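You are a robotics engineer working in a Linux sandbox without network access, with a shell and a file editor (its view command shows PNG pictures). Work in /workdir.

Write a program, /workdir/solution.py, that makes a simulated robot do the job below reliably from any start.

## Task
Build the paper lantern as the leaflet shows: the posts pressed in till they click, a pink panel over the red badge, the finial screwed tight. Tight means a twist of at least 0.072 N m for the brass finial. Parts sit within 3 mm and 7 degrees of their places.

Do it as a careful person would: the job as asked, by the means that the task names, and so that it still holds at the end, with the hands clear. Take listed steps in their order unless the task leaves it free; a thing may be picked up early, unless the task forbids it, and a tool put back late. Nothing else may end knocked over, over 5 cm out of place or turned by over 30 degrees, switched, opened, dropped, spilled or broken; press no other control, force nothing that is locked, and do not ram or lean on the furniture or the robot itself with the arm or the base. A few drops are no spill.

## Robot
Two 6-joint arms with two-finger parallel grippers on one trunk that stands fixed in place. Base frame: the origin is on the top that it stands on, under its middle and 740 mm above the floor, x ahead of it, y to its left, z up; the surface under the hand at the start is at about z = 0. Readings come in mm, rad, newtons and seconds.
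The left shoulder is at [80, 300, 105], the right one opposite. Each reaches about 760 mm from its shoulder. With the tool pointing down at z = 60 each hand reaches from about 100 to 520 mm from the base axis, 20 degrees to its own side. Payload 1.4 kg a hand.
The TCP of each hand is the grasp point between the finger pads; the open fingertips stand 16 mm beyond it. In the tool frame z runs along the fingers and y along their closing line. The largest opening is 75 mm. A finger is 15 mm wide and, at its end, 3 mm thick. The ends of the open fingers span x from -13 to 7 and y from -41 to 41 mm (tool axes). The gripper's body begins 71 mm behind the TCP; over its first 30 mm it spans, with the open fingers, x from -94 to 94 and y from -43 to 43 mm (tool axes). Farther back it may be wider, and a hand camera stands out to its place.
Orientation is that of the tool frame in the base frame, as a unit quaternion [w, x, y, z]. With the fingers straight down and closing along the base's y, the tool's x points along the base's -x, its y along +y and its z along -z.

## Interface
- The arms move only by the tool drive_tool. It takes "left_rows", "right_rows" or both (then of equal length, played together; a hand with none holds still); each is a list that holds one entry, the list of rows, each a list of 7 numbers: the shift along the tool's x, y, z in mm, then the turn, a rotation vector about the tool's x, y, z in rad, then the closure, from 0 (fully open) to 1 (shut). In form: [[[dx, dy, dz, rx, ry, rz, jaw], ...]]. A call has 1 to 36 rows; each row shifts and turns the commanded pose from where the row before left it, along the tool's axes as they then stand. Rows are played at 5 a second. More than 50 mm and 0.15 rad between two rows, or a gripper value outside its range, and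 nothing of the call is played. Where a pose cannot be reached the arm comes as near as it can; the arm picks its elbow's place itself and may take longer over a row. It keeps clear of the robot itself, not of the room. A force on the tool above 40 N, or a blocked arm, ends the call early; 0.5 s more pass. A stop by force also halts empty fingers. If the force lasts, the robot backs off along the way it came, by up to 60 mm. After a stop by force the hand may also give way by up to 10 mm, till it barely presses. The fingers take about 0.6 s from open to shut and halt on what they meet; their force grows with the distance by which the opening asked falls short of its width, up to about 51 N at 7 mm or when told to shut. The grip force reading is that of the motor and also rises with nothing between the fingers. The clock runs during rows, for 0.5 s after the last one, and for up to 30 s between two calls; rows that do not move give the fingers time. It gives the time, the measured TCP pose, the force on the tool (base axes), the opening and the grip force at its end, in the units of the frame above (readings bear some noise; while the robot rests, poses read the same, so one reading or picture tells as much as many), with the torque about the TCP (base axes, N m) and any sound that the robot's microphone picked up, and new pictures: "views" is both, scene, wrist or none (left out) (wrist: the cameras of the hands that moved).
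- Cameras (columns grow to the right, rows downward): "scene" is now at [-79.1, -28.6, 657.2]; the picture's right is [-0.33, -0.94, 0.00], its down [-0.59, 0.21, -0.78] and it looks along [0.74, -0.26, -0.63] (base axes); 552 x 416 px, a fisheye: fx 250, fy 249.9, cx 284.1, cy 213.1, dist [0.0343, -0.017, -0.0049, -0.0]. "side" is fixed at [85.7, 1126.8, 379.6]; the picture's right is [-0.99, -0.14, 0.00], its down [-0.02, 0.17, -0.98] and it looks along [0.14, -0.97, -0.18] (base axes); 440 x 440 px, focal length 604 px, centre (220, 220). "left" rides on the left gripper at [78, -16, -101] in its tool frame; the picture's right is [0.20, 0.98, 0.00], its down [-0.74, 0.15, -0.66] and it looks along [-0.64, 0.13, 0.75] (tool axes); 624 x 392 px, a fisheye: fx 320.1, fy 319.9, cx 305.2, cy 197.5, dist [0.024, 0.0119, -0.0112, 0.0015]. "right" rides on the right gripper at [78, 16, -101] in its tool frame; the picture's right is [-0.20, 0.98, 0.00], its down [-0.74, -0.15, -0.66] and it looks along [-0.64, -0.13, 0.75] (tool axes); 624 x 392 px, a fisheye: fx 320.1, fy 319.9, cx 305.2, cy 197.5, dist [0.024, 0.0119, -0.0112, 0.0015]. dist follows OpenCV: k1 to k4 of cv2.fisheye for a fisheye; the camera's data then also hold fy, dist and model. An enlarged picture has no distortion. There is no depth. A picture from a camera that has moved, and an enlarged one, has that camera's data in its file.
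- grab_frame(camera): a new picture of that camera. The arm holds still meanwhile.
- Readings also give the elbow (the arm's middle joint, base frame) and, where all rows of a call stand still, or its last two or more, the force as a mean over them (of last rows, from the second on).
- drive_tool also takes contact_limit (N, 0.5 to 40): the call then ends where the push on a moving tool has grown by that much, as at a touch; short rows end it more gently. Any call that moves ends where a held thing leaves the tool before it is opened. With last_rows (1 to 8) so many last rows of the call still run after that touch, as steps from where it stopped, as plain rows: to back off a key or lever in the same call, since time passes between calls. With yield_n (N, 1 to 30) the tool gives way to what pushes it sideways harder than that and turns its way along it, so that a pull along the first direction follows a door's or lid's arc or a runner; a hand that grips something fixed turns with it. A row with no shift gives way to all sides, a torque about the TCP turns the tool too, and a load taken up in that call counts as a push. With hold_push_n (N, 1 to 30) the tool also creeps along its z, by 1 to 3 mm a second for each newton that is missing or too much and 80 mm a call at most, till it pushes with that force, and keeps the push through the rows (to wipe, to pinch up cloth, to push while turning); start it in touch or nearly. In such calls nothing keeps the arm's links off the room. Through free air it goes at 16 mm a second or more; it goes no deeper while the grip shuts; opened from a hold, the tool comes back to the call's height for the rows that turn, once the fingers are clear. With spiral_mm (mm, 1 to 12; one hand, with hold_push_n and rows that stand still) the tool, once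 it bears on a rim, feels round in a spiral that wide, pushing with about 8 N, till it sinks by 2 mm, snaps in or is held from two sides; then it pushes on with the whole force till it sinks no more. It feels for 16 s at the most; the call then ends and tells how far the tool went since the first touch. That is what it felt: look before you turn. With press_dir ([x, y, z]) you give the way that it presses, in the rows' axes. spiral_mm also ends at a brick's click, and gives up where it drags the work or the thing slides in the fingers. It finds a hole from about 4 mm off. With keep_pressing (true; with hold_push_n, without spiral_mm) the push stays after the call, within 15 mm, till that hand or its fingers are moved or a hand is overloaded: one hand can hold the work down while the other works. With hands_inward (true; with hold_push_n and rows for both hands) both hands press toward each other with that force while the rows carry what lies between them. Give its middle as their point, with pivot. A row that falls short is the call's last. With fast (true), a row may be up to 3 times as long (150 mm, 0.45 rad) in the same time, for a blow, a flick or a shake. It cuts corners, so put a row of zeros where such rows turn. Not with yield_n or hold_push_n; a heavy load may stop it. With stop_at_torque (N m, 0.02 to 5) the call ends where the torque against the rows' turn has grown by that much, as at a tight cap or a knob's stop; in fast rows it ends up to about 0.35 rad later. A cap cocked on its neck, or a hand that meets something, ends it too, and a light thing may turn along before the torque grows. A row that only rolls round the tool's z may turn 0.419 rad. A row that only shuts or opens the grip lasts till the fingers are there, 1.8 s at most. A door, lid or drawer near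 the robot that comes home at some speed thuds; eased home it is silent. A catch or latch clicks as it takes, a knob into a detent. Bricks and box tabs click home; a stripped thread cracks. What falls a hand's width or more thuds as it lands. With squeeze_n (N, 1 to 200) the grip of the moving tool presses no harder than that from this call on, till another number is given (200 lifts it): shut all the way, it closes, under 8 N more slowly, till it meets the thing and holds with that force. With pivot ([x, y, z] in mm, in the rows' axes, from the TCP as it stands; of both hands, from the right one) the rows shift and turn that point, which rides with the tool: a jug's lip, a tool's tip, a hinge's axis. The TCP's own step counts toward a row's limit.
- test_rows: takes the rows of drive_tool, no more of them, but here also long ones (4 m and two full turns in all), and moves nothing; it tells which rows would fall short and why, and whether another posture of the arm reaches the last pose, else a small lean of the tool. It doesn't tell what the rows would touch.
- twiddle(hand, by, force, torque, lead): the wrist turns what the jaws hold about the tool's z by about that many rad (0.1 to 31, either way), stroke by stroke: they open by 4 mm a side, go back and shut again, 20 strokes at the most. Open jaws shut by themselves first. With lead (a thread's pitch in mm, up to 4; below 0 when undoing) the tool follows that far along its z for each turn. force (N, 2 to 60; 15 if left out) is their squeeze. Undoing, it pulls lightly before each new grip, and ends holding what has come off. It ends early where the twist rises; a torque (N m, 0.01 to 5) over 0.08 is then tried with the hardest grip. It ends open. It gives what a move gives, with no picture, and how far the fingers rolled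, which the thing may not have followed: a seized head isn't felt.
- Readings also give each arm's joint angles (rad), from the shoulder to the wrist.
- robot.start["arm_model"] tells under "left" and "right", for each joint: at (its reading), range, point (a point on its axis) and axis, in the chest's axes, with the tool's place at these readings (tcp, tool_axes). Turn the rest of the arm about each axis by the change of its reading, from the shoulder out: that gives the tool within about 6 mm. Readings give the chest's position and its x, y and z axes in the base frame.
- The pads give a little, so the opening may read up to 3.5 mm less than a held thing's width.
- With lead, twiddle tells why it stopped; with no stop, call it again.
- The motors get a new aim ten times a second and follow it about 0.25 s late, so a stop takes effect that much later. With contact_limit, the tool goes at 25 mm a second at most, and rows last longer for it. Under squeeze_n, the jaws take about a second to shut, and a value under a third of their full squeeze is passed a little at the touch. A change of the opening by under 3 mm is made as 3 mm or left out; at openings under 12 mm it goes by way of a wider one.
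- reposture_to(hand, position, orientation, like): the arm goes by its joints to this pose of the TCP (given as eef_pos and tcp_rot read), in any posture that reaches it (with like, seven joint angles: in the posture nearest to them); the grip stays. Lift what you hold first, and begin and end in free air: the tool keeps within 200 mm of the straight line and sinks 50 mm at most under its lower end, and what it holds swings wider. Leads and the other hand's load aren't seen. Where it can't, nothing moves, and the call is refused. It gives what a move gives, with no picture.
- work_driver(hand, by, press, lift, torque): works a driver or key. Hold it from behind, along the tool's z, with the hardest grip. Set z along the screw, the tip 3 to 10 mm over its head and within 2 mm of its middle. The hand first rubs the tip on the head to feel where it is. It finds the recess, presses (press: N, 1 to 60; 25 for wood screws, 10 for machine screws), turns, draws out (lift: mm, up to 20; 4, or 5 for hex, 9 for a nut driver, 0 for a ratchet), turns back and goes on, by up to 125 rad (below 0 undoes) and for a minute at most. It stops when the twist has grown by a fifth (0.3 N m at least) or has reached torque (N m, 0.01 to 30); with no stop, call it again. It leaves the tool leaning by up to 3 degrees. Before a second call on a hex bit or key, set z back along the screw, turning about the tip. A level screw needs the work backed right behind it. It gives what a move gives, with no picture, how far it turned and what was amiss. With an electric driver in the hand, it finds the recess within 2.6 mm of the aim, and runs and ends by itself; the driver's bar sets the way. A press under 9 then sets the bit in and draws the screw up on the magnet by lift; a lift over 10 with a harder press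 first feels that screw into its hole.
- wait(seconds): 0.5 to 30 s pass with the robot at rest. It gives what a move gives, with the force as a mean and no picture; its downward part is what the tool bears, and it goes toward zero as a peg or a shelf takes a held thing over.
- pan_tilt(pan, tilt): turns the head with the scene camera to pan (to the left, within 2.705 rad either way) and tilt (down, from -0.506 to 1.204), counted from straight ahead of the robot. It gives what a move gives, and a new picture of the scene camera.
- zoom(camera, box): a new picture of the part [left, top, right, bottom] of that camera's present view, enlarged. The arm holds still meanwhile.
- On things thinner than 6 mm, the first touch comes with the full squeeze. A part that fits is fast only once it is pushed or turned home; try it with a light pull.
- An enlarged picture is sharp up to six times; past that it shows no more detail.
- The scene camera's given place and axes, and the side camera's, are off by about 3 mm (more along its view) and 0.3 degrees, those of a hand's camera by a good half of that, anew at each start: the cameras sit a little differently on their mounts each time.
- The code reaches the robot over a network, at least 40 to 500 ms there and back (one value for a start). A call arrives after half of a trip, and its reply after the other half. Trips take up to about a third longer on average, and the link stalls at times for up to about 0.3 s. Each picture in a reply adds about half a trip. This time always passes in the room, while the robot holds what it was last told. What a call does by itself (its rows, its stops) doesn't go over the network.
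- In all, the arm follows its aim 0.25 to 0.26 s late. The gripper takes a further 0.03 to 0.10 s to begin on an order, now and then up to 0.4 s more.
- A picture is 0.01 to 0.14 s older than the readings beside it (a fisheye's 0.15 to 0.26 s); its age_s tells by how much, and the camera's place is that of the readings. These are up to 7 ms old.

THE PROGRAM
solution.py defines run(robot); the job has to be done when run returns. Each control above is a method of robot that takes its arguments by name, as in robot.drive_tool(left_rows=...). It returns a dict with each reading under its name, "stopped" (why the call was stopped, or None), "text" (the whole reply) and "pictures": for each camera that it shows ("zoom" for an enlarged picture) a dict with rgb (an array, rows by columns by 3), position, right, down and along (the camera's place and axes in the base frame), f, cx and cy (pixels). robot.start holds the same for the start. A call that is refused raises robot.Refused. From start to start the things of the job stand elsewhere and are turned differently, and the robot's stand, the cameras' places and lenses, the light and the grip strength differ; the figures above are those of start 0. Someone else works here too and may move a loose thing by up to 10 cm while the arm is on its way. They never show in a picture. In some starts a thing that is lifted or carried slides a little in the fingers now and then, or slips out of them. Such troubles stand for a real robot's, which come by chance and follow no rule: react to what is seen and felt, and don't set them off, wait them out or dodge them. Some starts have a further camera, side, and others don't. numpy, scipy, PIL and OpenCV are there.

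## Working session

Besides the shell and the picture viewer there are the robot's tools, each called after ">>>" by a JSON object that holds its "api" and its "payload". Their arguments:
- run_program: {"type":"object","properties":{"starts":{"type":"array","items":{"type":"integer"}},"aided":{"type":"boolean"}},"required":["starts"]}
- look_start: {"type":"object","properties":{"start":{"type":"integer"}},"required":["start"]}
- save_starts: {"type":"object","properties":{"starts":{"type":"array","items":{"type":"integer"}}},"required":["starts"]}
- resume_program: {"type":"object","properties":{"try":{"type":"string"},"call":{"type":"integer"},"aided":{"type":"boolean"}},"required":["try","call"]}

Start 0 reads:
clock: 0.0
left_eef_pos: [399.0, 294.5, 115.1]
left_tcp_rot: [-0.003, -0.002, 1.0, -0.005]
left_contact_force: [0.0, -0.9, -0.2]
left_wrist_torque: [-0.04, 0.0, 0.02]
left_width: 75.0
left_grasp_force: 0.1
left_joint angles: [0.01, 0.438, 0.0, 1.33, 1.381, 1.56, 0.012]
left_elbow: [192.0, 299.0, 343.9]
right_eef_pos: [189.5, -629.7, 117.5]
right_tcp_rot: [-0.001, 0.002, 1.0, -0.006]
right_contact_force: [-0.1, 0.2, -0.2]
right_wrist_torque: [0.02, 0.0, -0.03]
right_width: 75.0
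right_grasp_force: 0.2
right_joint angles: [-1.084, 0.38, 0.0, 1.401, 1.349, 1.578, -1.077]
right_elbow: [115.1, -404.1, 349.9]
chest position: [-0.1, 0.0, 105.1]
chest axes: [[1.0, 0.0, 0.0], [0.0, 1.0, 0.0], [0.0, 0.0, 1.0]]
head pan, tilt: [-0.339, 0.675]
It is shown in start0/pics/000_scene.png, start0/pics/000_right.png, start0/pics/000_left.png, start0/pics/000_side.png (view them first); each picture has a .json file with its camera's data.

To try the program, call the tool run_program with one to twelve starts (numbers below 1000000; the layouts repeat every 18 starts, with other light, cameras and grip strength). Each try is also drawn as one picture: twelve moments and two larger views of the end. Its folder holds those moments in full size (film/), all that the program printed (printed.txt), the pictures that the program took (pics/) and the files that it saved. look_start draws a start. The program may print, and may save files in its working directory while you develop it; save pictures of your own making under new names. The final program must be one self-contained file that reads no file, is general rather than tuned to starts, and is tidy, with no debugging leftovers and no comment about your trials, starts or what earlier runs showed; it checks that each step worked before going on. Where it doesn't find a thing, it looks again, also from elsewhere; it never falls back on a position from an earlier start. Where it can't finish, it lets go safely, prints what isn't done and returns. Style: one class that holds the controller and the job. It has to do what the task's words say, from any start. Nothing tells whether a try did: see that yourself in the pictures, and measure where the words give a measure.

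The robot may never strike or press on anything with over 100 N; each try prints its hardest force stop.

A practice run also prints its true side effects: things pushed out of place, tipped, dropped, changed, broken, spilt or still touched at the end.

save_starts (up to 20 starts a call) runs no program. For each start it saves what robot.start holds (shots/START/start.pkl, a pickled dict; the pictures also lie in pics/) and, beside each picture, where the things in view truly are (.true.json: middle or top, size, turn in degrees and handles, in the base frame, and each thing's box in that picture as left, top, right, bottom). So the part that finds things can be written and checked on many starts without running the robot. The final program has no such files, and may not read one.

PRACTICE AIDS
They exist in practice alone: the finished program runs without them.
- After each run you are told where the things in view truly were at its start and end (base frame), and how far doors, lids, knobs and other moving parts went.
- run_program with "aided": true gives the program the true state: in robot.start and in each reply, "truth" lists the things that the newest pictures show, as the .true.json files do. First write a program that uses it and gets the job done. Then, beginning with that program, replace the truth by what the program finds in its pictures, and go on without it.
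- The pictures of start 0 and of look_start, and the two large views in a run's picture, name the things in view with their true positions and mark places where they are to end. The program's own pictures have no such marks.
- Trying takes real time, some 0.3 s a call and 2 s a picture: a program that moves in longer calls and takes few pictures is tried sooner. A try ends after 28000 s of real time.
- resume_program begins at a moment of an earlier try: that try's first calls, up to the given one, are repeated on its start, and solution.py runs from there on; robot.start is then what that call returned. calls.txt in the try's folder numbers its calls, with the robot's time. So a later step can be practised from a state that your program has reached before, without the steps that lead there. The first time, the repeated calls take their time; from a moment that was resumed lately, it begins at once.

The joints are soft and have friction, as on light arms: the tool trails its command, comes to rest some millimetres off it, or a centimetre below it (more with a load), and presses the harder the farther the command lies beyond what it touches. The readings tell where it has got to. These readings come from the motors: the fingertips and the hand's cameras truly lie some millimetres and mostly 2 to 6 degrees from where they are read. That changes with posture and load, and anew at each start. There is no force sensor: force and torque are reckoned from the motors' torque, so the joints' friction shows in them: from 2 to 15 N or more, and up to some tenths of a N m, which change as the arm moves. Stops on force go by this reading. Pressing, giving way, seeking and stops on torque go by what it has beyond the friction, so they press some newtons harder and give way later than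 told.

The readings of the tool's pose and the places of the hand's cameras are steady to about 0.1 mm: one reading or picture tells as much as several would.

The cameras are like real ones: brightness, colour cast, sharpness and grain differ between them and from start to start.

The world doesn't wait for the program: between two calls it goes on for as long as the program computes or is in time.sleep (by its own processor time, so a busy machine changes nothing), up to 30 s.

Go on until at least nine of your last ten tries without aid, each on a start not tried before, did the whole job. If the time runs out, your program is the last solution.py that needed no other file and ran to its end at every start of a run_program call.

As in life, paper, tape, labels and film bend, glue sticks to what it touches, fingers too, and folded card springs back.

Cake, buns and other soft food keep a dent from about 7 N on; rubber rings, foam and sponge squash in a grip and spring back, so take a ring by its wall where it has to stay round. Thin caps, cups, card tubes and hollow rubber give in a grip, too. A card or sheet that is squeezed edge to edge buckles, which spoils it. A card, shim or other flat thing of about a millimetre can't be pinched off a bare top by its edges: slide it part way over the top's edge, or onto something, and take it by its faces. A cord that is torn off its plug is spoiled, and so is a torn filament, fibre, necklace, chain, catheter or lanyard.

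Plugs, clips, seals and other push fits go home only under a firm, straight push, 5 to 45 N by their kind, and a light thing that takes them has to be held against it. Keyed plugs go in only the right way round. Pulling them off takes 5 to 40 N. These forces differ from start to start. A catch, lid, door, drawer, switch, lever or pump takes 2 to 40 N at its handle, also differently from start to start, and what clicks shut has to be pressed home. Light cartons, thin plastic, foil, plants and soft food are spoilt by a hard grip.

```bash
cd /workdir; ls -laR . | head -50; cat start0/pics/*.json | head -150; nproc; free -g; python3 -V
```

```text
.:
total 16
drwxr-xr-x  4 agent agent 4096 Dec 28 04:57 .
drwxr-xr-x 22 root  root  4096 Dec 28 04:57 ..
drwxr-xr-x  2 agent agent 4096 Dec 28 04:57 pics
drwxr-xr-x  3 agent agent 4096 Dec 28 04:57 start0

./pics:
total 8
drwxr-xr-x 2 agent agent 4096 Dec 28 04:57 .
drwxr-xr-x 4 agent agent 4096 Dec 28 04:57 ..

./start0:
total 12
drwxr-xr-x 3 agent agent 4096 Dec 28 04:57 .
drwxr-xr-x 4 agent agent 4096 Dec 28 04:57 ..
drwxr-xr-x 2 agent agent 4096 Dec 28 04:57 pics

./start0/pics:
total 1248
drwxr-xr-x 2 agent agent   4096 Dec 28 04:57 .
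drwxr-xr-x 3 agent agent   4096 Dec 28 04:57 ..
-rw-r--r-- 1 agent agent    270 Jan  1  1970 000_left.json
-rw-r--r-- 1 agent agent 333770 Jan  1  1970 000_left.png
-rw-r--r-- 1 agent agent    271 Jan  1  1970 000_right.json
-rw-r--r-- 1 agent agent 333099 Jan  1  1970 000_right.png
-rw-r--r-- 1 agent agent    269 Jan  1  1970 000_scene.json
-rw-r--r-- 1 agent agent 311604 Jan  1  1970 000_scene.png
-rw-r--r-- 1 agent agent    196 Jan  1  1970 000_side.json
-rw-r--r-- 1 agent agent 265425 Jan  1  1970 000_side.png
{"position": [322.7, 278.8, 217.2], "right": [-0.2061, 0.9785, -0.0097], "down": [0.7418, 0.1627, 0.6505], "along": [0.6381, 0.1268, -0.7594], "f": 320.1, "cx": 305.2, "cy": 197.5, "fy": 319.9, "dist": [0.024, 0.0119, -0.0112, 0.0015], "model": "fisheye", "age_s": 0.25}{"position": [112.3, -611.6, 217.9], "right": [0.2084, 0.978, -0.0126], "down": [0.7382, -0.1488, 0.658], "along": [0.6416, -0.1464, -0.7529], "f": 320.1, "cx": 305.2, "cy": 197.5, "fy": 319.9, "dist": [0.024, 0.0119, -0.0112, 0.0015], "model": "fisheye", "age_s": 0.207}{"position": [-79.1, -28.6, 657.2], "right": [-0.3329, -0.943, 0.0], "down": [-0.5896, 0.2081, -0.7804], "along": [0.7359, -0.2598, -0.6253], "f": 250.0, "cx": 284.1, "cy": 213.1, "fy": 249.9, "dist": [0.0343, -0.017, -0.0049, -0.0], "model": "fisheye", "age_s": 0.215}{"position": [85.7, 1126.8, 379.6], "right": [-0.9899, -0.1415, 0.0], "down": [-0.0249, 0.1739, -0.9845], "along": [0.1393, -0.9746, -0.1756], "f": 604.4, "cx": 220.0, "cy": 220.0, "age_s": 0.036}2
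               total        used        free      shared  buff/cache   available
Mem:               3           0           3           0           0           3
Swap:              0           0           0
Python 3.13.15
```

View /workdir/start0/pics/000_scene.png

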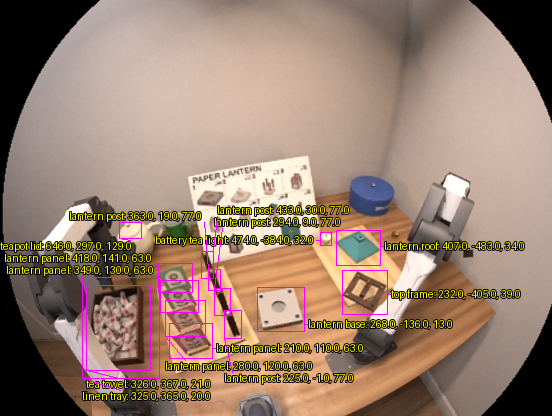

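View /workdir/start0/pics/000_right.png

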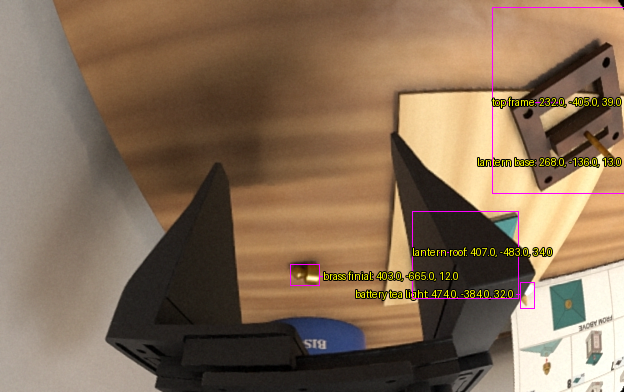

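View /workdir/start0/pics/000_left.png

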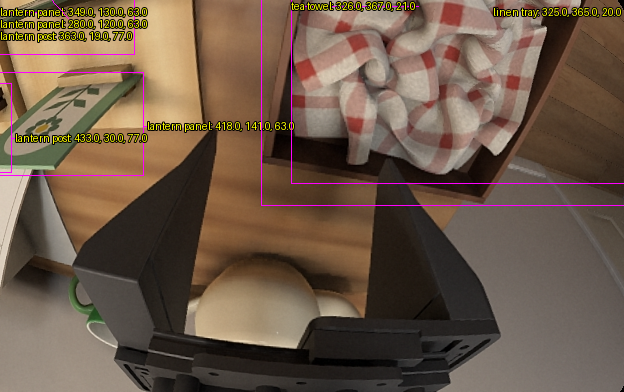

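View /workdir/start0/pics/000_side.png

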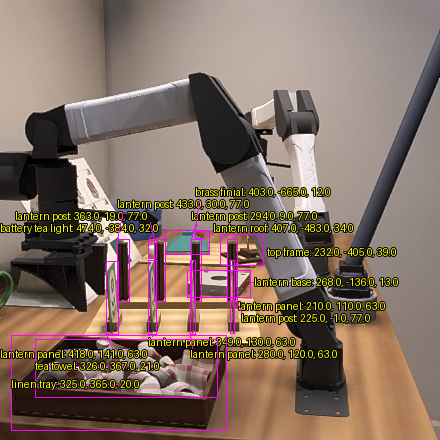

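>>> {"api": "save_starts", "payload": {"starts": [0,1,2,3,4,5,6,7,8,9,10,11,12,13,14,15,16,17]}}

```text
shots/0: start.pkl, pics/000_scene.true.json, pics/000_right.true.json, pics/000_left.true.json, pics/000_side.true.json
shots/1: start.pkl, pics/000_scene.true.json, pics/000_right.true.json, pics/000_left.true.json, pics/000_side.true.json
shots/2: start.pkl, pics/000_scene.true.json, pics/000_right.true.json, pics/000_left.true.json, pics/000_side.true.json
shots/3: start.pkl, pics/000_scene.true.json, pics/000_right.true.json, pics/000_left.true.json, pics/000_side.true.json
shots/4: start.pkl, pics/000_scene.true.json, pics/000_right.true.json, pics/000_left.true.json, pics/000_side.true.json
shots/5: start.pkl, pics/000_scene.true.json, pics/000_right.true.json, pics/000_left.true.json, pics/000_side.true.json
shots/6: start.pkl, pics/000_scene.true.json, pics/000_right.true.json, pics/000_left.true.json, pics/000_side.true.json
shots/7: start.pkl, pics/000_scene.true.json, pics/000_right.true.json, pics/000_left.true.json, pics/000_side.true.json
shots/8: start.pkl, pics/000_scene.true.json, pics/000_right.true.json, pics/000_left.true.json, pics/000_side.true.json
shots/9: start.pkl, pics/000_scene.true.json, pics/000_right.true.json, pics/000_left.true.json, pics/000_side.true.json
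shots/10: start.pkl, pics/000_scene.true.json, pics/000_right.true.json, pics/000_left.true.json, pics/000_side.true.json
shots/11: start.pkl, pics/000_scene.true.json, pics/000_right.true.json, pics/000_left.true.json, pics/000_side.true.json
shots/12: start.pkl, pics/000_scene.true.json, pics/000_right.true.json, pics/000_left.true.json, pics/000_side.true.json
shots/13: start.pkl, pics/000_scene.true.json, pics/000_right.true.json, pics/000_left.true.json, pics/000_side.true.json
shots/14: start.pkl, pics/000_scene.true.json, pics/000_right.true.json, pics/000_left.true.json, pics/000_side.true.json
shots/15: start.pkl, pics/000_scene.true.json, pics/000_right.true.json, pics/000_left.true.json, pics/000_side.true.json
shots/16: start.pkl, pics/000_scene.true.json, pics/000_right.true.json, pics/000_left.true.json, pics/000_side.true.json
shots/17: start.pkl, pics/000_scene.true.json, pics/000_right.true.json, pics/000_left.true.json, pics/000_side.true.json
```

```bash
cd /workdir; cat > solution.py <<'EOF'
import pickle
def run(robot):
    s = robot.start
    print({k:v for k,v in s.items() if k!='pictures'})
    r = robot.zoom(camera='scene', box=[180,145,325,255])
    print(r['text'])
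    r = robot.zoom(camera='scene', box=[185,150,255,205])
    r = robot.zoom(camera='scene', box=[245,150,320,205])
    r = robot.zoom(camera='scene', box=[190,195,260,250])
    r = robot.zoom(camera='scene', box=[250,190,325,250])
    r = robot.zoom(camera='scene', box=[245,275,315,340])
    r = robot.zoom(camera='scene', box=[150,245,260,365])
    r = robot.zoom(camera='scene', box=[315,220,410,320])
    print({k:v for k,v in r['pictures']['zoom'].items() if k!='rgb'}, r['pictures']['zoom']['rgb'].shape)
EOF
```

```text
(no output)
```

>>> {"api": "run_program", "payload": {"starts": [0], "aided": true}}

```text
start 0: the program ran to its end; ended at 5 s after 8 calls; force stops 0; side effects: none; picture: runs/002_start0/film.png
truly, at the start (base frame, mm): lantern base middle [268.0, -136.0, 13.0], turned -97.0 degrees; lantern panel middle [210.0, 110.0, 63.0], turned -82.0 degrees; lantern panel middle [349.0, 130.0, 63.0], turned -82.0 degrees; lantern panel middle [280.0, 120.0, 63.0], turned -82.0 degrees; lantern panel middle [418.0, 141.0, 63.0], turned -82.0 degrees; battery tea light middle [474.0, -384.0, 32.0], turned -89.0 degrees; top frame middle [232.0, -405.0, 39.0], turned -56.0 degrees; lantern roof middle [407.0, -483.0, 34.0], turned -170.0 degrees; lantern post middle [225.0, -1.0, 77.0], turned -82.0 degrees; lantern post middle [294.0, 9.0, 77.0], turned -82.0 degrees; lantern post middle [363.0, 19.0, 77.0], turned -82.0 degrees; lantern post middle [433.0, 30.0, 77.0], turned -82.0 degrees; brass finial middle [403.0, -665.0, 12.0], turned -108.0 degrees; tea towel middle [326.0, 367.0, 21.0], its own corners [[207.0, 438.0, 7.0], [207.0, 282.0, 19.0], [443.0, 296.0, 7.0], [443.0, 437.0, 7.0]], 32% lying open; linen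 tray middle [325.0, 365.0, 20.0], turned -90.0 degrees; teapot lid middle [646.0, 297.0, 129.0], turned -70.0 degrees
truly, at the end (base frame, mm): lantern base middle [268.0, -136.0, 13.0], turned -97.0 degrees; lantern panel middle [210.0, 110.0, 63.0], turned -82.0 degrees; lantern panel middle [349.0, 130.0, 63.0], turned -82.0 degrees; lantern panel middle [280.0, 120.0, 63.0], turned -82.0 degrees; lantern panel middle [418.0, 141.0, 63.0], turned -82.0 degrees; battery tea light middle [474.0, -384.0, 32.0], turned -89.0 degrees; top frame middle [232.0, -405.0, 39.0], turned -56.0 degrees; lantern roof middle [407.0, -483.0, 34.0], turned -170.0 degrees; lantern post middle [225.0, -1.0, 77.0], turned -82.0 degrees; lantern post middle [294.0, 9.0, 77.0], turned -82.0 degrees; lantern post middle [363.0, 19.0, 77.0], turned -82.0 degrees; lantern post middle [433.0, 30.0, 77.0], turned -82.0 degrees; brass finial middle [403.0, -665.0, 12.0], turned -108.0 degrees; tea towel middle [326.0, 367.0, 21.0], its own corners [[207.0, 438.0, 7.0], [207.0, 282.0, 19.0], [443.0, 296.0, 7.0], [443.0, 437.0, 7.0]], 32% lying open; linen tray middle [325.0, 365.0, 20.0], turned -90.0 degrees; teapot lid middle [646.0, 297.0, 129.0], turned -70.0 degrees
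0, -665.0, 12.0], 'size': [24.0, 24.0, 30.0], 'yaw': -108.0, 'tilt': 90, 'foot_top_z': [0.0, 24.0]}, {'name': 'tea towel', 'centre': [326.0, 367.0, 21.0], 'corners': [[207.0, 443.0, 20.0], [207.0, 282.0, 19.0], [443.0, 296.0, 7.0], [443.0, 437.0, 7.0]], 'top_z': 55.0, 'own_corners': [[207.0, 438.0, 7.0], [207.0, 282.0, 19.0], [443.0, 296.0, 7.0], [443.0, 437.0, 7.0]], 'lies_open': 0.32}, {'name': 'linen tray', 'centre': [325.0, 365.0, 20.0], 'size': [180.0, 250.0, 40.0], 'yaw': -90.0, 'tilt': 0, 'foot_top_z': [0.0, 40.0]}, {'name': 'teapot lid', 'centre': [646.0, 297.0, 129.0], 'size': [86.0, 86.0, 40.0], 'yaw': -70.0, 'tilt': 0, 'foot_top_z': [109.0, 149.0], 'handles': [[646.0, 297.0, 145.0]]}], 'arm_model': {'left': {'at': [0.00977, 0.43773, 0.0, 1.32942, 1.37968, 1.55998, 0.01239], 'range': [[-2.58309, 3.01942], [-1.53589, 2.05949], [0.0, 0.0], [0.03491, 3.05433], [-1.53589, 1.53589], [0.03491, 3.10669], [-2.05949, 2.05949]], 'point': [[60.0, 300.0, -40.9], [80.0, 299.8, 0.0], [80.0, 299.8, 0.0], [191.9, 298.7, 239.1], [443.9, 296.3, 250.2], [483.0, 295.9, 176.0], [443.3, 295.9, 140.9]], 'axis': [[0.0, 0.0, -1.0], [0.0097, 1.0, 0.0], [0.0, 0.0, 0.0], [0.0097, 1.0, 0.0], [0.0097, 1.0, 0.0], [0.9999, -0.0097, -0.0053], [0.0054, 0.0108, 0.9999]], 'slides': [False, False, False, False, False, False, False], 'tcp': [398.6, 294.4, 10.2], 'tool_axes': [[-1.0, -0.0027, 0.0054], [-0.0028, 0.9999, -0.0107], [-0.0054, -0.0108, -0.9999]]}, 'right': {'at': [-1.08367, 0.37978, 0.0, 1.40185, 1.34931, 1.5776, -1.07757], 'range': [[-2.58309, 3.01942], [-1.53589, 2.05949], [0.0, 0.0], [0.03491, 3.05433], [-1.53589, 1.53589], [0.03491, 3.10669], [-2.05949, 2.05949]], 'point': [[60.0, -300.0, -40.9], [69.4, -317.7, 0.0], [69.4, -317.7, 0.0], [115.2, -404.2, 245.2], [233.2, -627.0, 252.6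], [252.1, -662.6, 179.0], [233.5, -628.1, 143.3]], 'axis': [[0.0, 0.0, 1.0], [0.8837, 0.4681, 0.0], [0.0, 0.0, 0.0], [0.8837, 0.4681, 0.0], [0.8837, 0.4681, 0.0], [-0.4681, 0.8836, -0.0105], [-0.001, -0.0124, -0.9999]], 'slides': [False, False, False, False, False, False, False], 'tcp': [189.4, -629.5, 12.4], 'tool_axes': [[-1.0, 0.0061, 0.001], [0.0061, 0.9999, -0.0125], [-0.001, -0.0124, -0.9999]]}}}
3.57 times; it has an f, cx and cy of its own
{'position': array([-79.1, -28.6, 657.2]), 'right': array([-0.3329, -0.943 ,  0.    ]), 'down': array([-0.5896,  0.2081, -0.7804]), 'along': array([ 0.7359, -0.2598, -0.6253]), 'f': 1179.3, 'cx': -141.5, 'cy': -33.0, 'age_s': 0.241} (552, 552, 3)
```

```bash
cd /workdir; ls -R runs | head -60; cat runs/002_start0/printed.txt | head -c 7000; echo; cat shots/0/pics/000_scene.true.json
```

```text
runs:
002_start0

runs/002_start0:
calls.txt
film
film.png
pics
printed.txt
solution.py

runs/002_start0/film:
00_0s.png
01_0s.png
02_0s.png
03_0s.png
04_0s.png
05_0s.png
06_5s.png
07_5s.png
08_5s.png
09_5s.png
10_5s.png
11_5s.png

runs/002_start0/pics:
000_left.json
000_left.png
000_right.json
000_right.png
000_scene.json
000_scene.png
000_side.json
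000_side.png
001_zoom.json
001_zoom.png
002_zoom.json
002_zoom.png
003_zoom.json
003_zoom.png
004_zoom.json
004_zoom.png
005_zoom.json
005_zoom.png
006_zoom.json
006_zoom.png
007_zoom.json
007_zoom.png
008_zoom.json
008_zoom.png
{'stopped': None, 'text': 'clock: 0.0\nleft_eef_pos: [399.0, 294.5, 115.1]\nleft_tcp_rot: [-0.003, -0.002, 1.0, -0.005]\nleft_contact_force: [0.0, -0.9, -0.2]\nleft_wrist_torque: [-0.04, 0.0, 0.02]\nleft_width: 75.0\nleft_grasp_force: 0.1\nleft_joint angles: [0.01, 0.438, 0.0, 1.33, 1.381, 1.56, 0.012]\nleft_elbow: [192.0, 299.0, 343.9]\nright_eef_pos: [189.5, -629.7, 117.5]\nright_tcp_rot: [-0.001, 0.002, 1.0, -0.006]\nright_contact_force: [-0.1, 0.2, -0.2]\nright_wrist_torque: [0.02, 0.0, -0.03]\nright_width: 75.0\nright_grasp_force: 0.2\nright_joint angles: [-1.084, 0.38, 0.0, 1.401, 1.349, 1.578, -1.077]\nright_elbow: [115.1, -404.1, 349.9]\nchest position: [-0.1, 0.0, 105.1]\nchest axes: [[1.0, 0.0, 0.0], [0.0, 1.0, 0.0], [0.0, 0.0, 1.0]]\nhead pan, tilt: [-0.339, 0.675]', 'clock': 0.0, 'left_eef_pos': [399.0, 294.5, 115.1], 'left_tcp_rot': [-0.003, -0.002, 1.0, -0.005], 'left_contact_force': [0.0, -0.9, -0.2], 'left_wrist_torque': [-0.04, 0.0, 0.02], 'left_width': 75.0, 'left_grasp_force': 0.1, 'left_joint angles': [0.01, 0.438, 0.0, 1.33, 1.381, 1.56, 0.012], 'left_elbow': [192.0, 299.0, 343.9], 'right_eef_pos': [189.5, -629.7, 117.5], 'right_tcp_rot': [-0.001, 0.002, 1.0, -0.006], 'right_contact_force': [-0.1, 0.2, -0.2], 'right_wrist_torque': [0.02, 0.0, -0.03], 'right_width': 75.0, 'right_grasp_force': 0.2, 'right_joint angles': [-1.084, 0.38, 0.0, 1.401, 1.349, 1.578, -1.077], 'right_elbow': [115.1, -404.1, 349.9], 'chest position': [-0.1, 0.0, 105.1], 'chest axes': [[1.0, 0.0, 0.0], [0.0, 1.0, 0.0], [0.0, 0.0, 1.0]], 'head pan, tilt':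 [-0.339, 0.675], 'truth': [{'name': 'lantern base', 'centre': [268.0, -136.0, 13.0], 'size': [112.0, 113.0, 26.0], 'yaw': -97.0, 'tilt': 0, 'foot_top_z': [0.0, 26.0]}, {'name': 'lantern panel', 'centre': [210.0, 110.0, 63.0], 'size': [75.0, 2.0, 110.0], 'yaw': -82.0, 'tilt': 2, 'foot_top_z': [8.0, 118.0]}, {'name': 'lantern panel', 'centre': [349.0, 130.0, 63.0], 'size': [75.0, 2.0, 110.0], 'yaw': -82.0, 'tilt': 2, 'foot_top_z': [8.0, 118.0]}, {'name': 'lantern panel', 'centre': [280.0, 120.0, 63.0], 'size': [75.0, 2.0, 110.0], 'yaw': -82.0, 'tilt': 2, 'foot_top_z': [8.0, 118.0]}, {'name': 'lantern panel', 'centre': [418.0, 141.0, 63.0], 'size': [75.0, 2.0, 110.0], 'yaw': -82.0, 'tilt': 2, 'foot_top_z': [8.0, 118.0]}, {'name': 'battery tea light', 'centre': [474.0, -384.0, 32.0], 'size': [38.0, 38.0, 47.0], 'yaw': -89.0, 'tilt': 0, 'foot_top_z': [8.0, 55.0]}, {'name': 'top frame', 'centre': [232.0, -405.0, 39.0], 'size': [108.0, 108.0, 62.0], 'yaw': -56.0, 'tilt': 0, 'foot_top_z': [8.0, 70.0]}, {'name': 'lantern roof', 'centre': [407.0, -483.0, 34.0], 'size': [117.0, 117.0, 51.0], 'yaw': -170.0, 'tilt': 0, 'foot_top_z': [8.0, 59.0]}, {'name': 'lantern post', 'centre': [225.0, -1.0, 77.0], 'size': [18.0, 18.0, 129.0], 'yaw': -82.0, 'tilt': 0, 'foot_top_z': [12.0, 141.0]}, {'name': 'lantern post', 'centre': [294.0, 9.0, 77.0], 'size': [18.0, 18.0, 129.0], 'yaw': -82.0, 'tilt': 0, 'foot_top_z': [12.0, 141.0]}, {'name': 'lantern post', 'centre': [363.0, 19.0, 77.0], 'size': [18.0, 18.0, 129.0], 'yaw': -82.0, 'tilt': 0, 'foot_top_z': [12.0, 141.0]}, {'name': 'lantern post', 'centre': [433.0, 30.0, 77.0], 'size': [18.0, 18.0, 129.0], 'yaw': -82.0, 'tilt': 0, 'foot_top_z': [12.0, 141.0]}, {'name': 'brass finial', 'centre': [403.0, -665.0, 12.0], 'size': [24.0, 24.0, 30.0], 'yaw':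 -108.0, 'tilt': 90, 'foot_top_z': [0.0, 24.0]}, {'name': 'tea towel', 'centre': [326.0, 367.0, 21.0], 'corners': [[207.0, 443.0, 20.0], [207.0, 282.0, 19.0], [443.0, 296.0, 7.0], [443.0, 437.0, 7.0]], 'top_z': 55.0, 'own_corners': [[207.0, 438.0, 7.0], [207.0, 282.0, 19.0], [443.0, 296.0, 7.0], [443.0, 437.0, 7.0]], 'lies_open': 0.32}, {'name': 'linen tray', 'centre': [325.0, 365.0, 20.0], 'size': [180.0, 250.0, 40.0], 'yaw': -90.0, 'tilt': 0, 'foot_top_z': [0.0, 40.0]}, {'name': 'teapot lid', 'centre': [646.0, 297.0, 129.0], 'size': [86.0, 86.0, 40.0], 'yaw': -70.0, 'tilt': 0, 'foot_top_z': [109.0, 149.0], 'handles': [[646.0, 297.0, 145.0]]}], 'arm_model': {'left': {'at': [0.00977, 0.43773, 0.0, 1.32942, 1.37968, 1.55998, 0.01239], 'range': [[-2.58309, 3.01942], [-1.53589, 2.05949], [0.0, 0.0], [0.03491, 3.05433], [-1.53589, 1.53589], [0.03491, 3.10669], [-2.05949, 2.05949]], 'point': [[60.0, 300.0, -40.9], [80.0, 299.8, 0.0], [80.0, 299.8, 0.0], [191.9, 298.7, 239.1], [443.9, 296.3, 250.2], [483.0, 295.9, 176.0], [443.3, 295.9, 140.9]], 'axis': [[0.0, 0.0, -1.0], [0.0097, 1.0, 0.0], [0.0, 0.0, 0.0], [0.0097, 1.0, 0.0], [0.0097, 1.0, 0.0], [0.9999, -0.0097, -0.0053], [0.0054, 0.0108, 0.9999]], 'slides': [False, False, False, False, False, False, False], 'tcp': [398.6, 294.4, 10.2], 'tool_axes': [[-1.0, -0.0027, 0.0054], [-0.0028, 0.9999, -0.0107], [-0.0054, -0.0108, -0.9999]]}, 'right': {'at': [-1.08367, 0.37978, 0.0, 1.40185, 1.34931, 1.5776, -1.07757], 'range': [[-2.58309, 3.01942], [-1.53589, 2.05949], [0.0, 0.0], [0.03491, 3.05433], [-1.53589, 1.53589], [0.03491, 3.10669], [-2.05949, 2.05949]], 'point': [[60.0, -300.0, -40.9], [69.4, -317.7, 0.0], [69.4, -317.7, 0.0], [115.2, -404.2, 245.2], [233.2, -627.0, 252.6], [252.1, -662.6, 179.0], [233.5, -628.1, 143.3]], 'axis':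 [[0.0, 0.0, 1.0], [0.8837, 0.4681, 0.0], [0.0, 0.0, 0.0], [0.8837, 0.4681, 0.0], [0.8837, 0.4681, 0.0], [-0.4681, 0.8836, -0.0105], [-0.001, -0.0124, -0.9999]], 'slides': [False, False, False, False, False, False, False], 'tcp': [189.4, -629.5, 12.4], 'tool_axes': [[-1.0, 0.0061, 0.001], [0.0061, 0.9999, -0.0125], [-0.001, -0.0124, -0.9999]]}}}
3.57 times; it has an f, cx and cy of its own
{'position': array([-79.1, -28.6, 657.2]), 'right': array([-0.3329, -0.943 ,  0.    ]), 'down': array([-0.5896,  0.2081, -0.7804]), 'along': array([ 0.7359, -0.2598, -0.6253]), 'f': 1179.3, 'cx': -141.5, 'cy': -33.0, 'age_s': 0.241} (552, 552, 3)

{"time_s": 0.0, "things": [{"name": "lantern base", "centre": [268.0, -136.0, 13.0], "size": [112.0, 113.0, 26.0], "yaw": -97.0, "tilt": 0, "foot_top_z": [0.0, 26.0], "box": [257, 287, 304, 331]}, {"name": "lantern panel", "centre": [210.0, 110.0, 63.0], "size": [75.0, 2.0, 110.0], "yaw": -82.0, "tilt": 2, "foot_top_z": [8.0, 118.0], "box": [169, 323, 212, 358]}, {"name": "lantern panel", "centre": [349.0, 130.0, 63.0], "size": [75.0, 2.0, 110.0], "yaw": -82.0, "tilt": 2, "foot_top_z": [8.0, 118.0], "box": [160, 280, 198, 312]}, {"name": "lantern panel", "centre": [280.0, 120.0, 63.0], "size": [75.0, 2.0, 110.0], "yaw": -82.0, "tilt": 2, "foot_top_z": [8.0, 118.0], "box": [165, 300, 205, 336]}, {"name": "lantern panel", "centre": [418.0, 141.0, 63.0], "size": [75.0, 2.0, 110.0], "yaw": -82.0, "tilt": 2, "foot_top_z": [8.0, 118.0], "box": [158, 263, 192, 292]}, {"name": "battery tea light", "centre": [474.0, -384.0, 32.0], "size": [38.0, 38.0, 47.0], "yaw": -89.0, "tilt": 0, "foot_top_z": [8.0, 55.0], "box": [320, 232, 331, 245]}, {"name": "top frame", "centre": [232.0, -405.0, 39.0], "size": [108.0, 108.0, 62.0], "yaw": -56.0, "tilt": 0, "foot_top_z":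 [8.0, 70.0], "box": [342, 270, 387, 314]}, {"name": "lantern roof", "centre": [407.0, -483.0, 34.0], "size": [117.0, 117.0, 51.0], "yaw": -170.0, "tilt": 0, "foot_top_z": [8.0, 59.0], "box": [336, 230, 380, 265]}, {"name": "lantern post", "centre": [225.0, -1.0, 77.0], "size": [18.0, 18.0, 129.0], "yaw": -82.0, "tilt": 0, "foot_top_z": [12.0, 141.0], "box": [224, 310, 241, 338]}, {"name": "lantern post", "centre": [294.0, 9.0, 77.0], "size": [18.0, 18.0, 129.0], "yaw": -82.0, "tilt": 0, "foot_top_z": [12.0, 141.0], "box": [214, 288, 230, 315]}, {"name": "lantern post", "centre": [363.0, 19.0, 77.0], "size": [18.0, 18.0, 129.0], "yaw": -82.0, "tilt": 0, "foot_top_z": [12.0, 141.0], "box": [208, 269, 220, 290]}, {"name": "lantern post", "centre": [433.0, 30.0, 77.0], "size": [18.0, 18.0, 129.0], "yaw": -82.0, "tilt": 0, "foot_top_z": [12.0, 141.0], "box": [201, 251, 213, 278]}, {"name": "brass finial", "centre": [403.0, -665.0, 12.0], "size": [24.0, 24.0, 30.0], "yaw": -108.0, "tilt": 90, "foot_top_z": [0.0, 24.0]}, {"name": "tea towel", "centre": [326.0, 367.0, 21.0], "corners": [[207.0, 443.0, 20.0], [207.0, 282.0, 19.0], [443.0, 296.0, 7.0], [443.0, 437.0, 7.0]], "top_z": 55.0, "own_corners": [[207.0, 438.0, 7.0], [207.0, 282.0, 19.0], [443.0, 296.0, 7.0], [443.0, 437.0, 7.0]], "lies_open": 0.32, "box": [86, 285, 150, 370]}, {"name": "linen tray", "centre": [325.0, 365.0, 20.0], "size": [180.0, 250.0, 40.0], "yaw": -90.0, "tilt": 0, "foot_top_z": [0.0, 40.0], "box": [82, 277, 159, 378]}, {"name": "teapot lid", "centre": [646.0, 297.0, 129.0], "size": [86.0, 86.0, 40.0], "yaw": -70.0, "tilt": 0, "foot_top_z": [109.0, 149.0], "handles": [[646.0, 297.0, 145.0]], "box": [119, 222, 141, 238]}]}
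```

View /workdir/runs/002_start0/film.png

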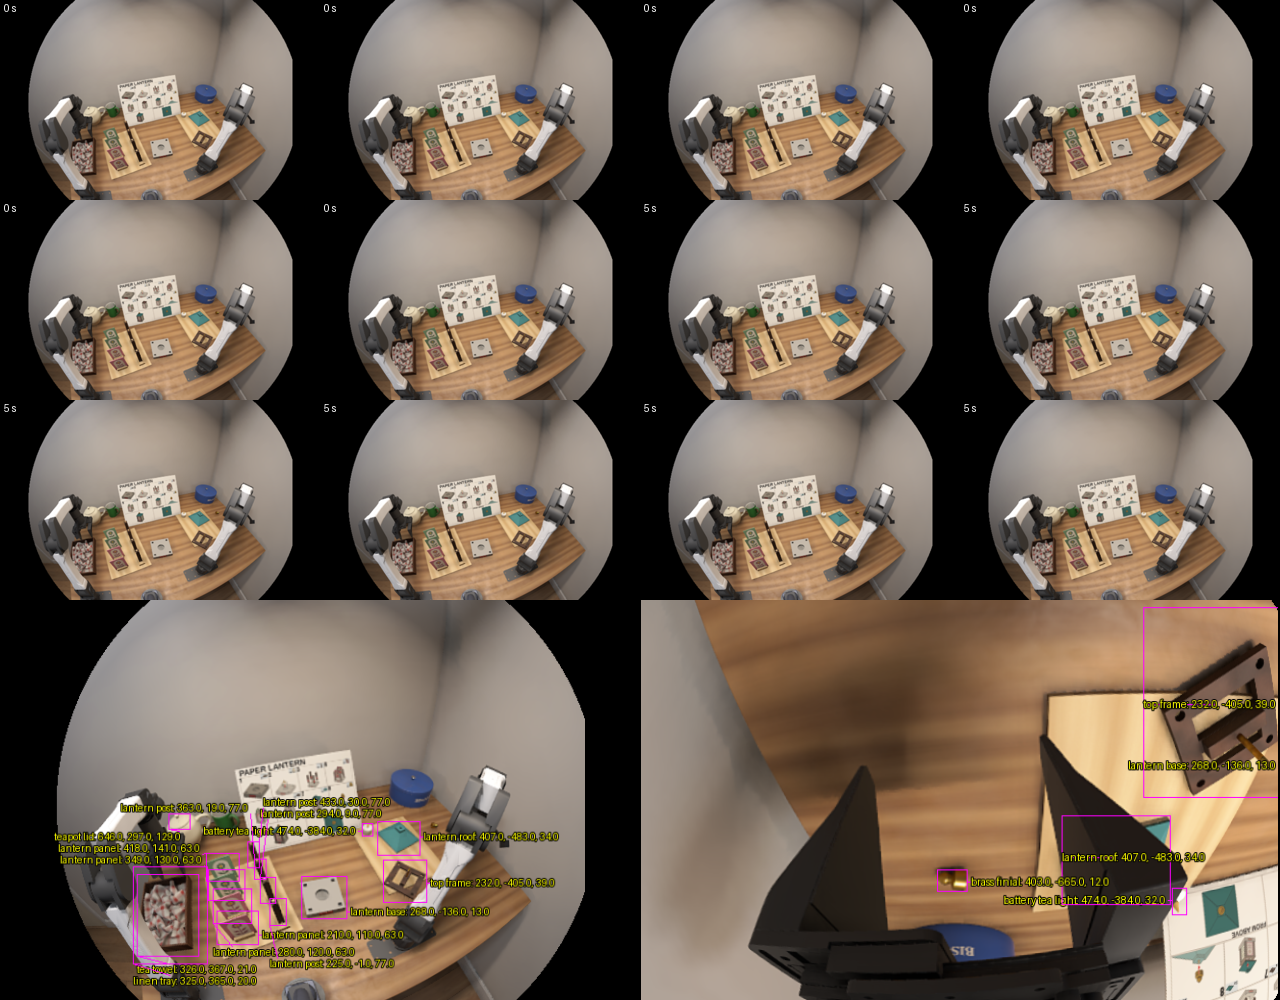

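```bash
cd /workdir; mkdir -p tmp; cat > mont.py <<'EOF'
import sys
from PIL import Image, ImageDraw
def mont(files,out,cols=2,scale=1.0,label=True):
    ims=[Image.open(f).convert('RGB') for f in files]
    ims=[i.resize((int(i.width*scale),int(i.height*scale)),Image.LANCZOS) for i in ims]
    w=max(i.width for i in ims);h=max(i.height for i in ims)
    rows=(len(ims)+cols-1)//cols
    M=Image.new('RGB',(w*cols,h*rows))
    for k,i in enumerate(ims):
        if label: ImageDraw.Draw(i).text((3,3),'/'.join(files[k].split('/')[-3:]).replace('/pics',''),fill=(255,255,0))
        M.paste(i,((k%cols)*w,(k//cols)*h))
    M.save(out)
if __name__=='__main__':
    mont(sys.argv[4:],sys.argv[1],int(sys.argv[2]),float(sys.argv[3]))
EOF
python3 mont.py tmp/a.png 2 1.3 runs/002_start0/pics/00[2345]_zoom.png; python3 mont.py tmp/b.png 2 1.3 runs/002_start0/pics/00[1678]_zoom.png
```

```text
(no output)
```

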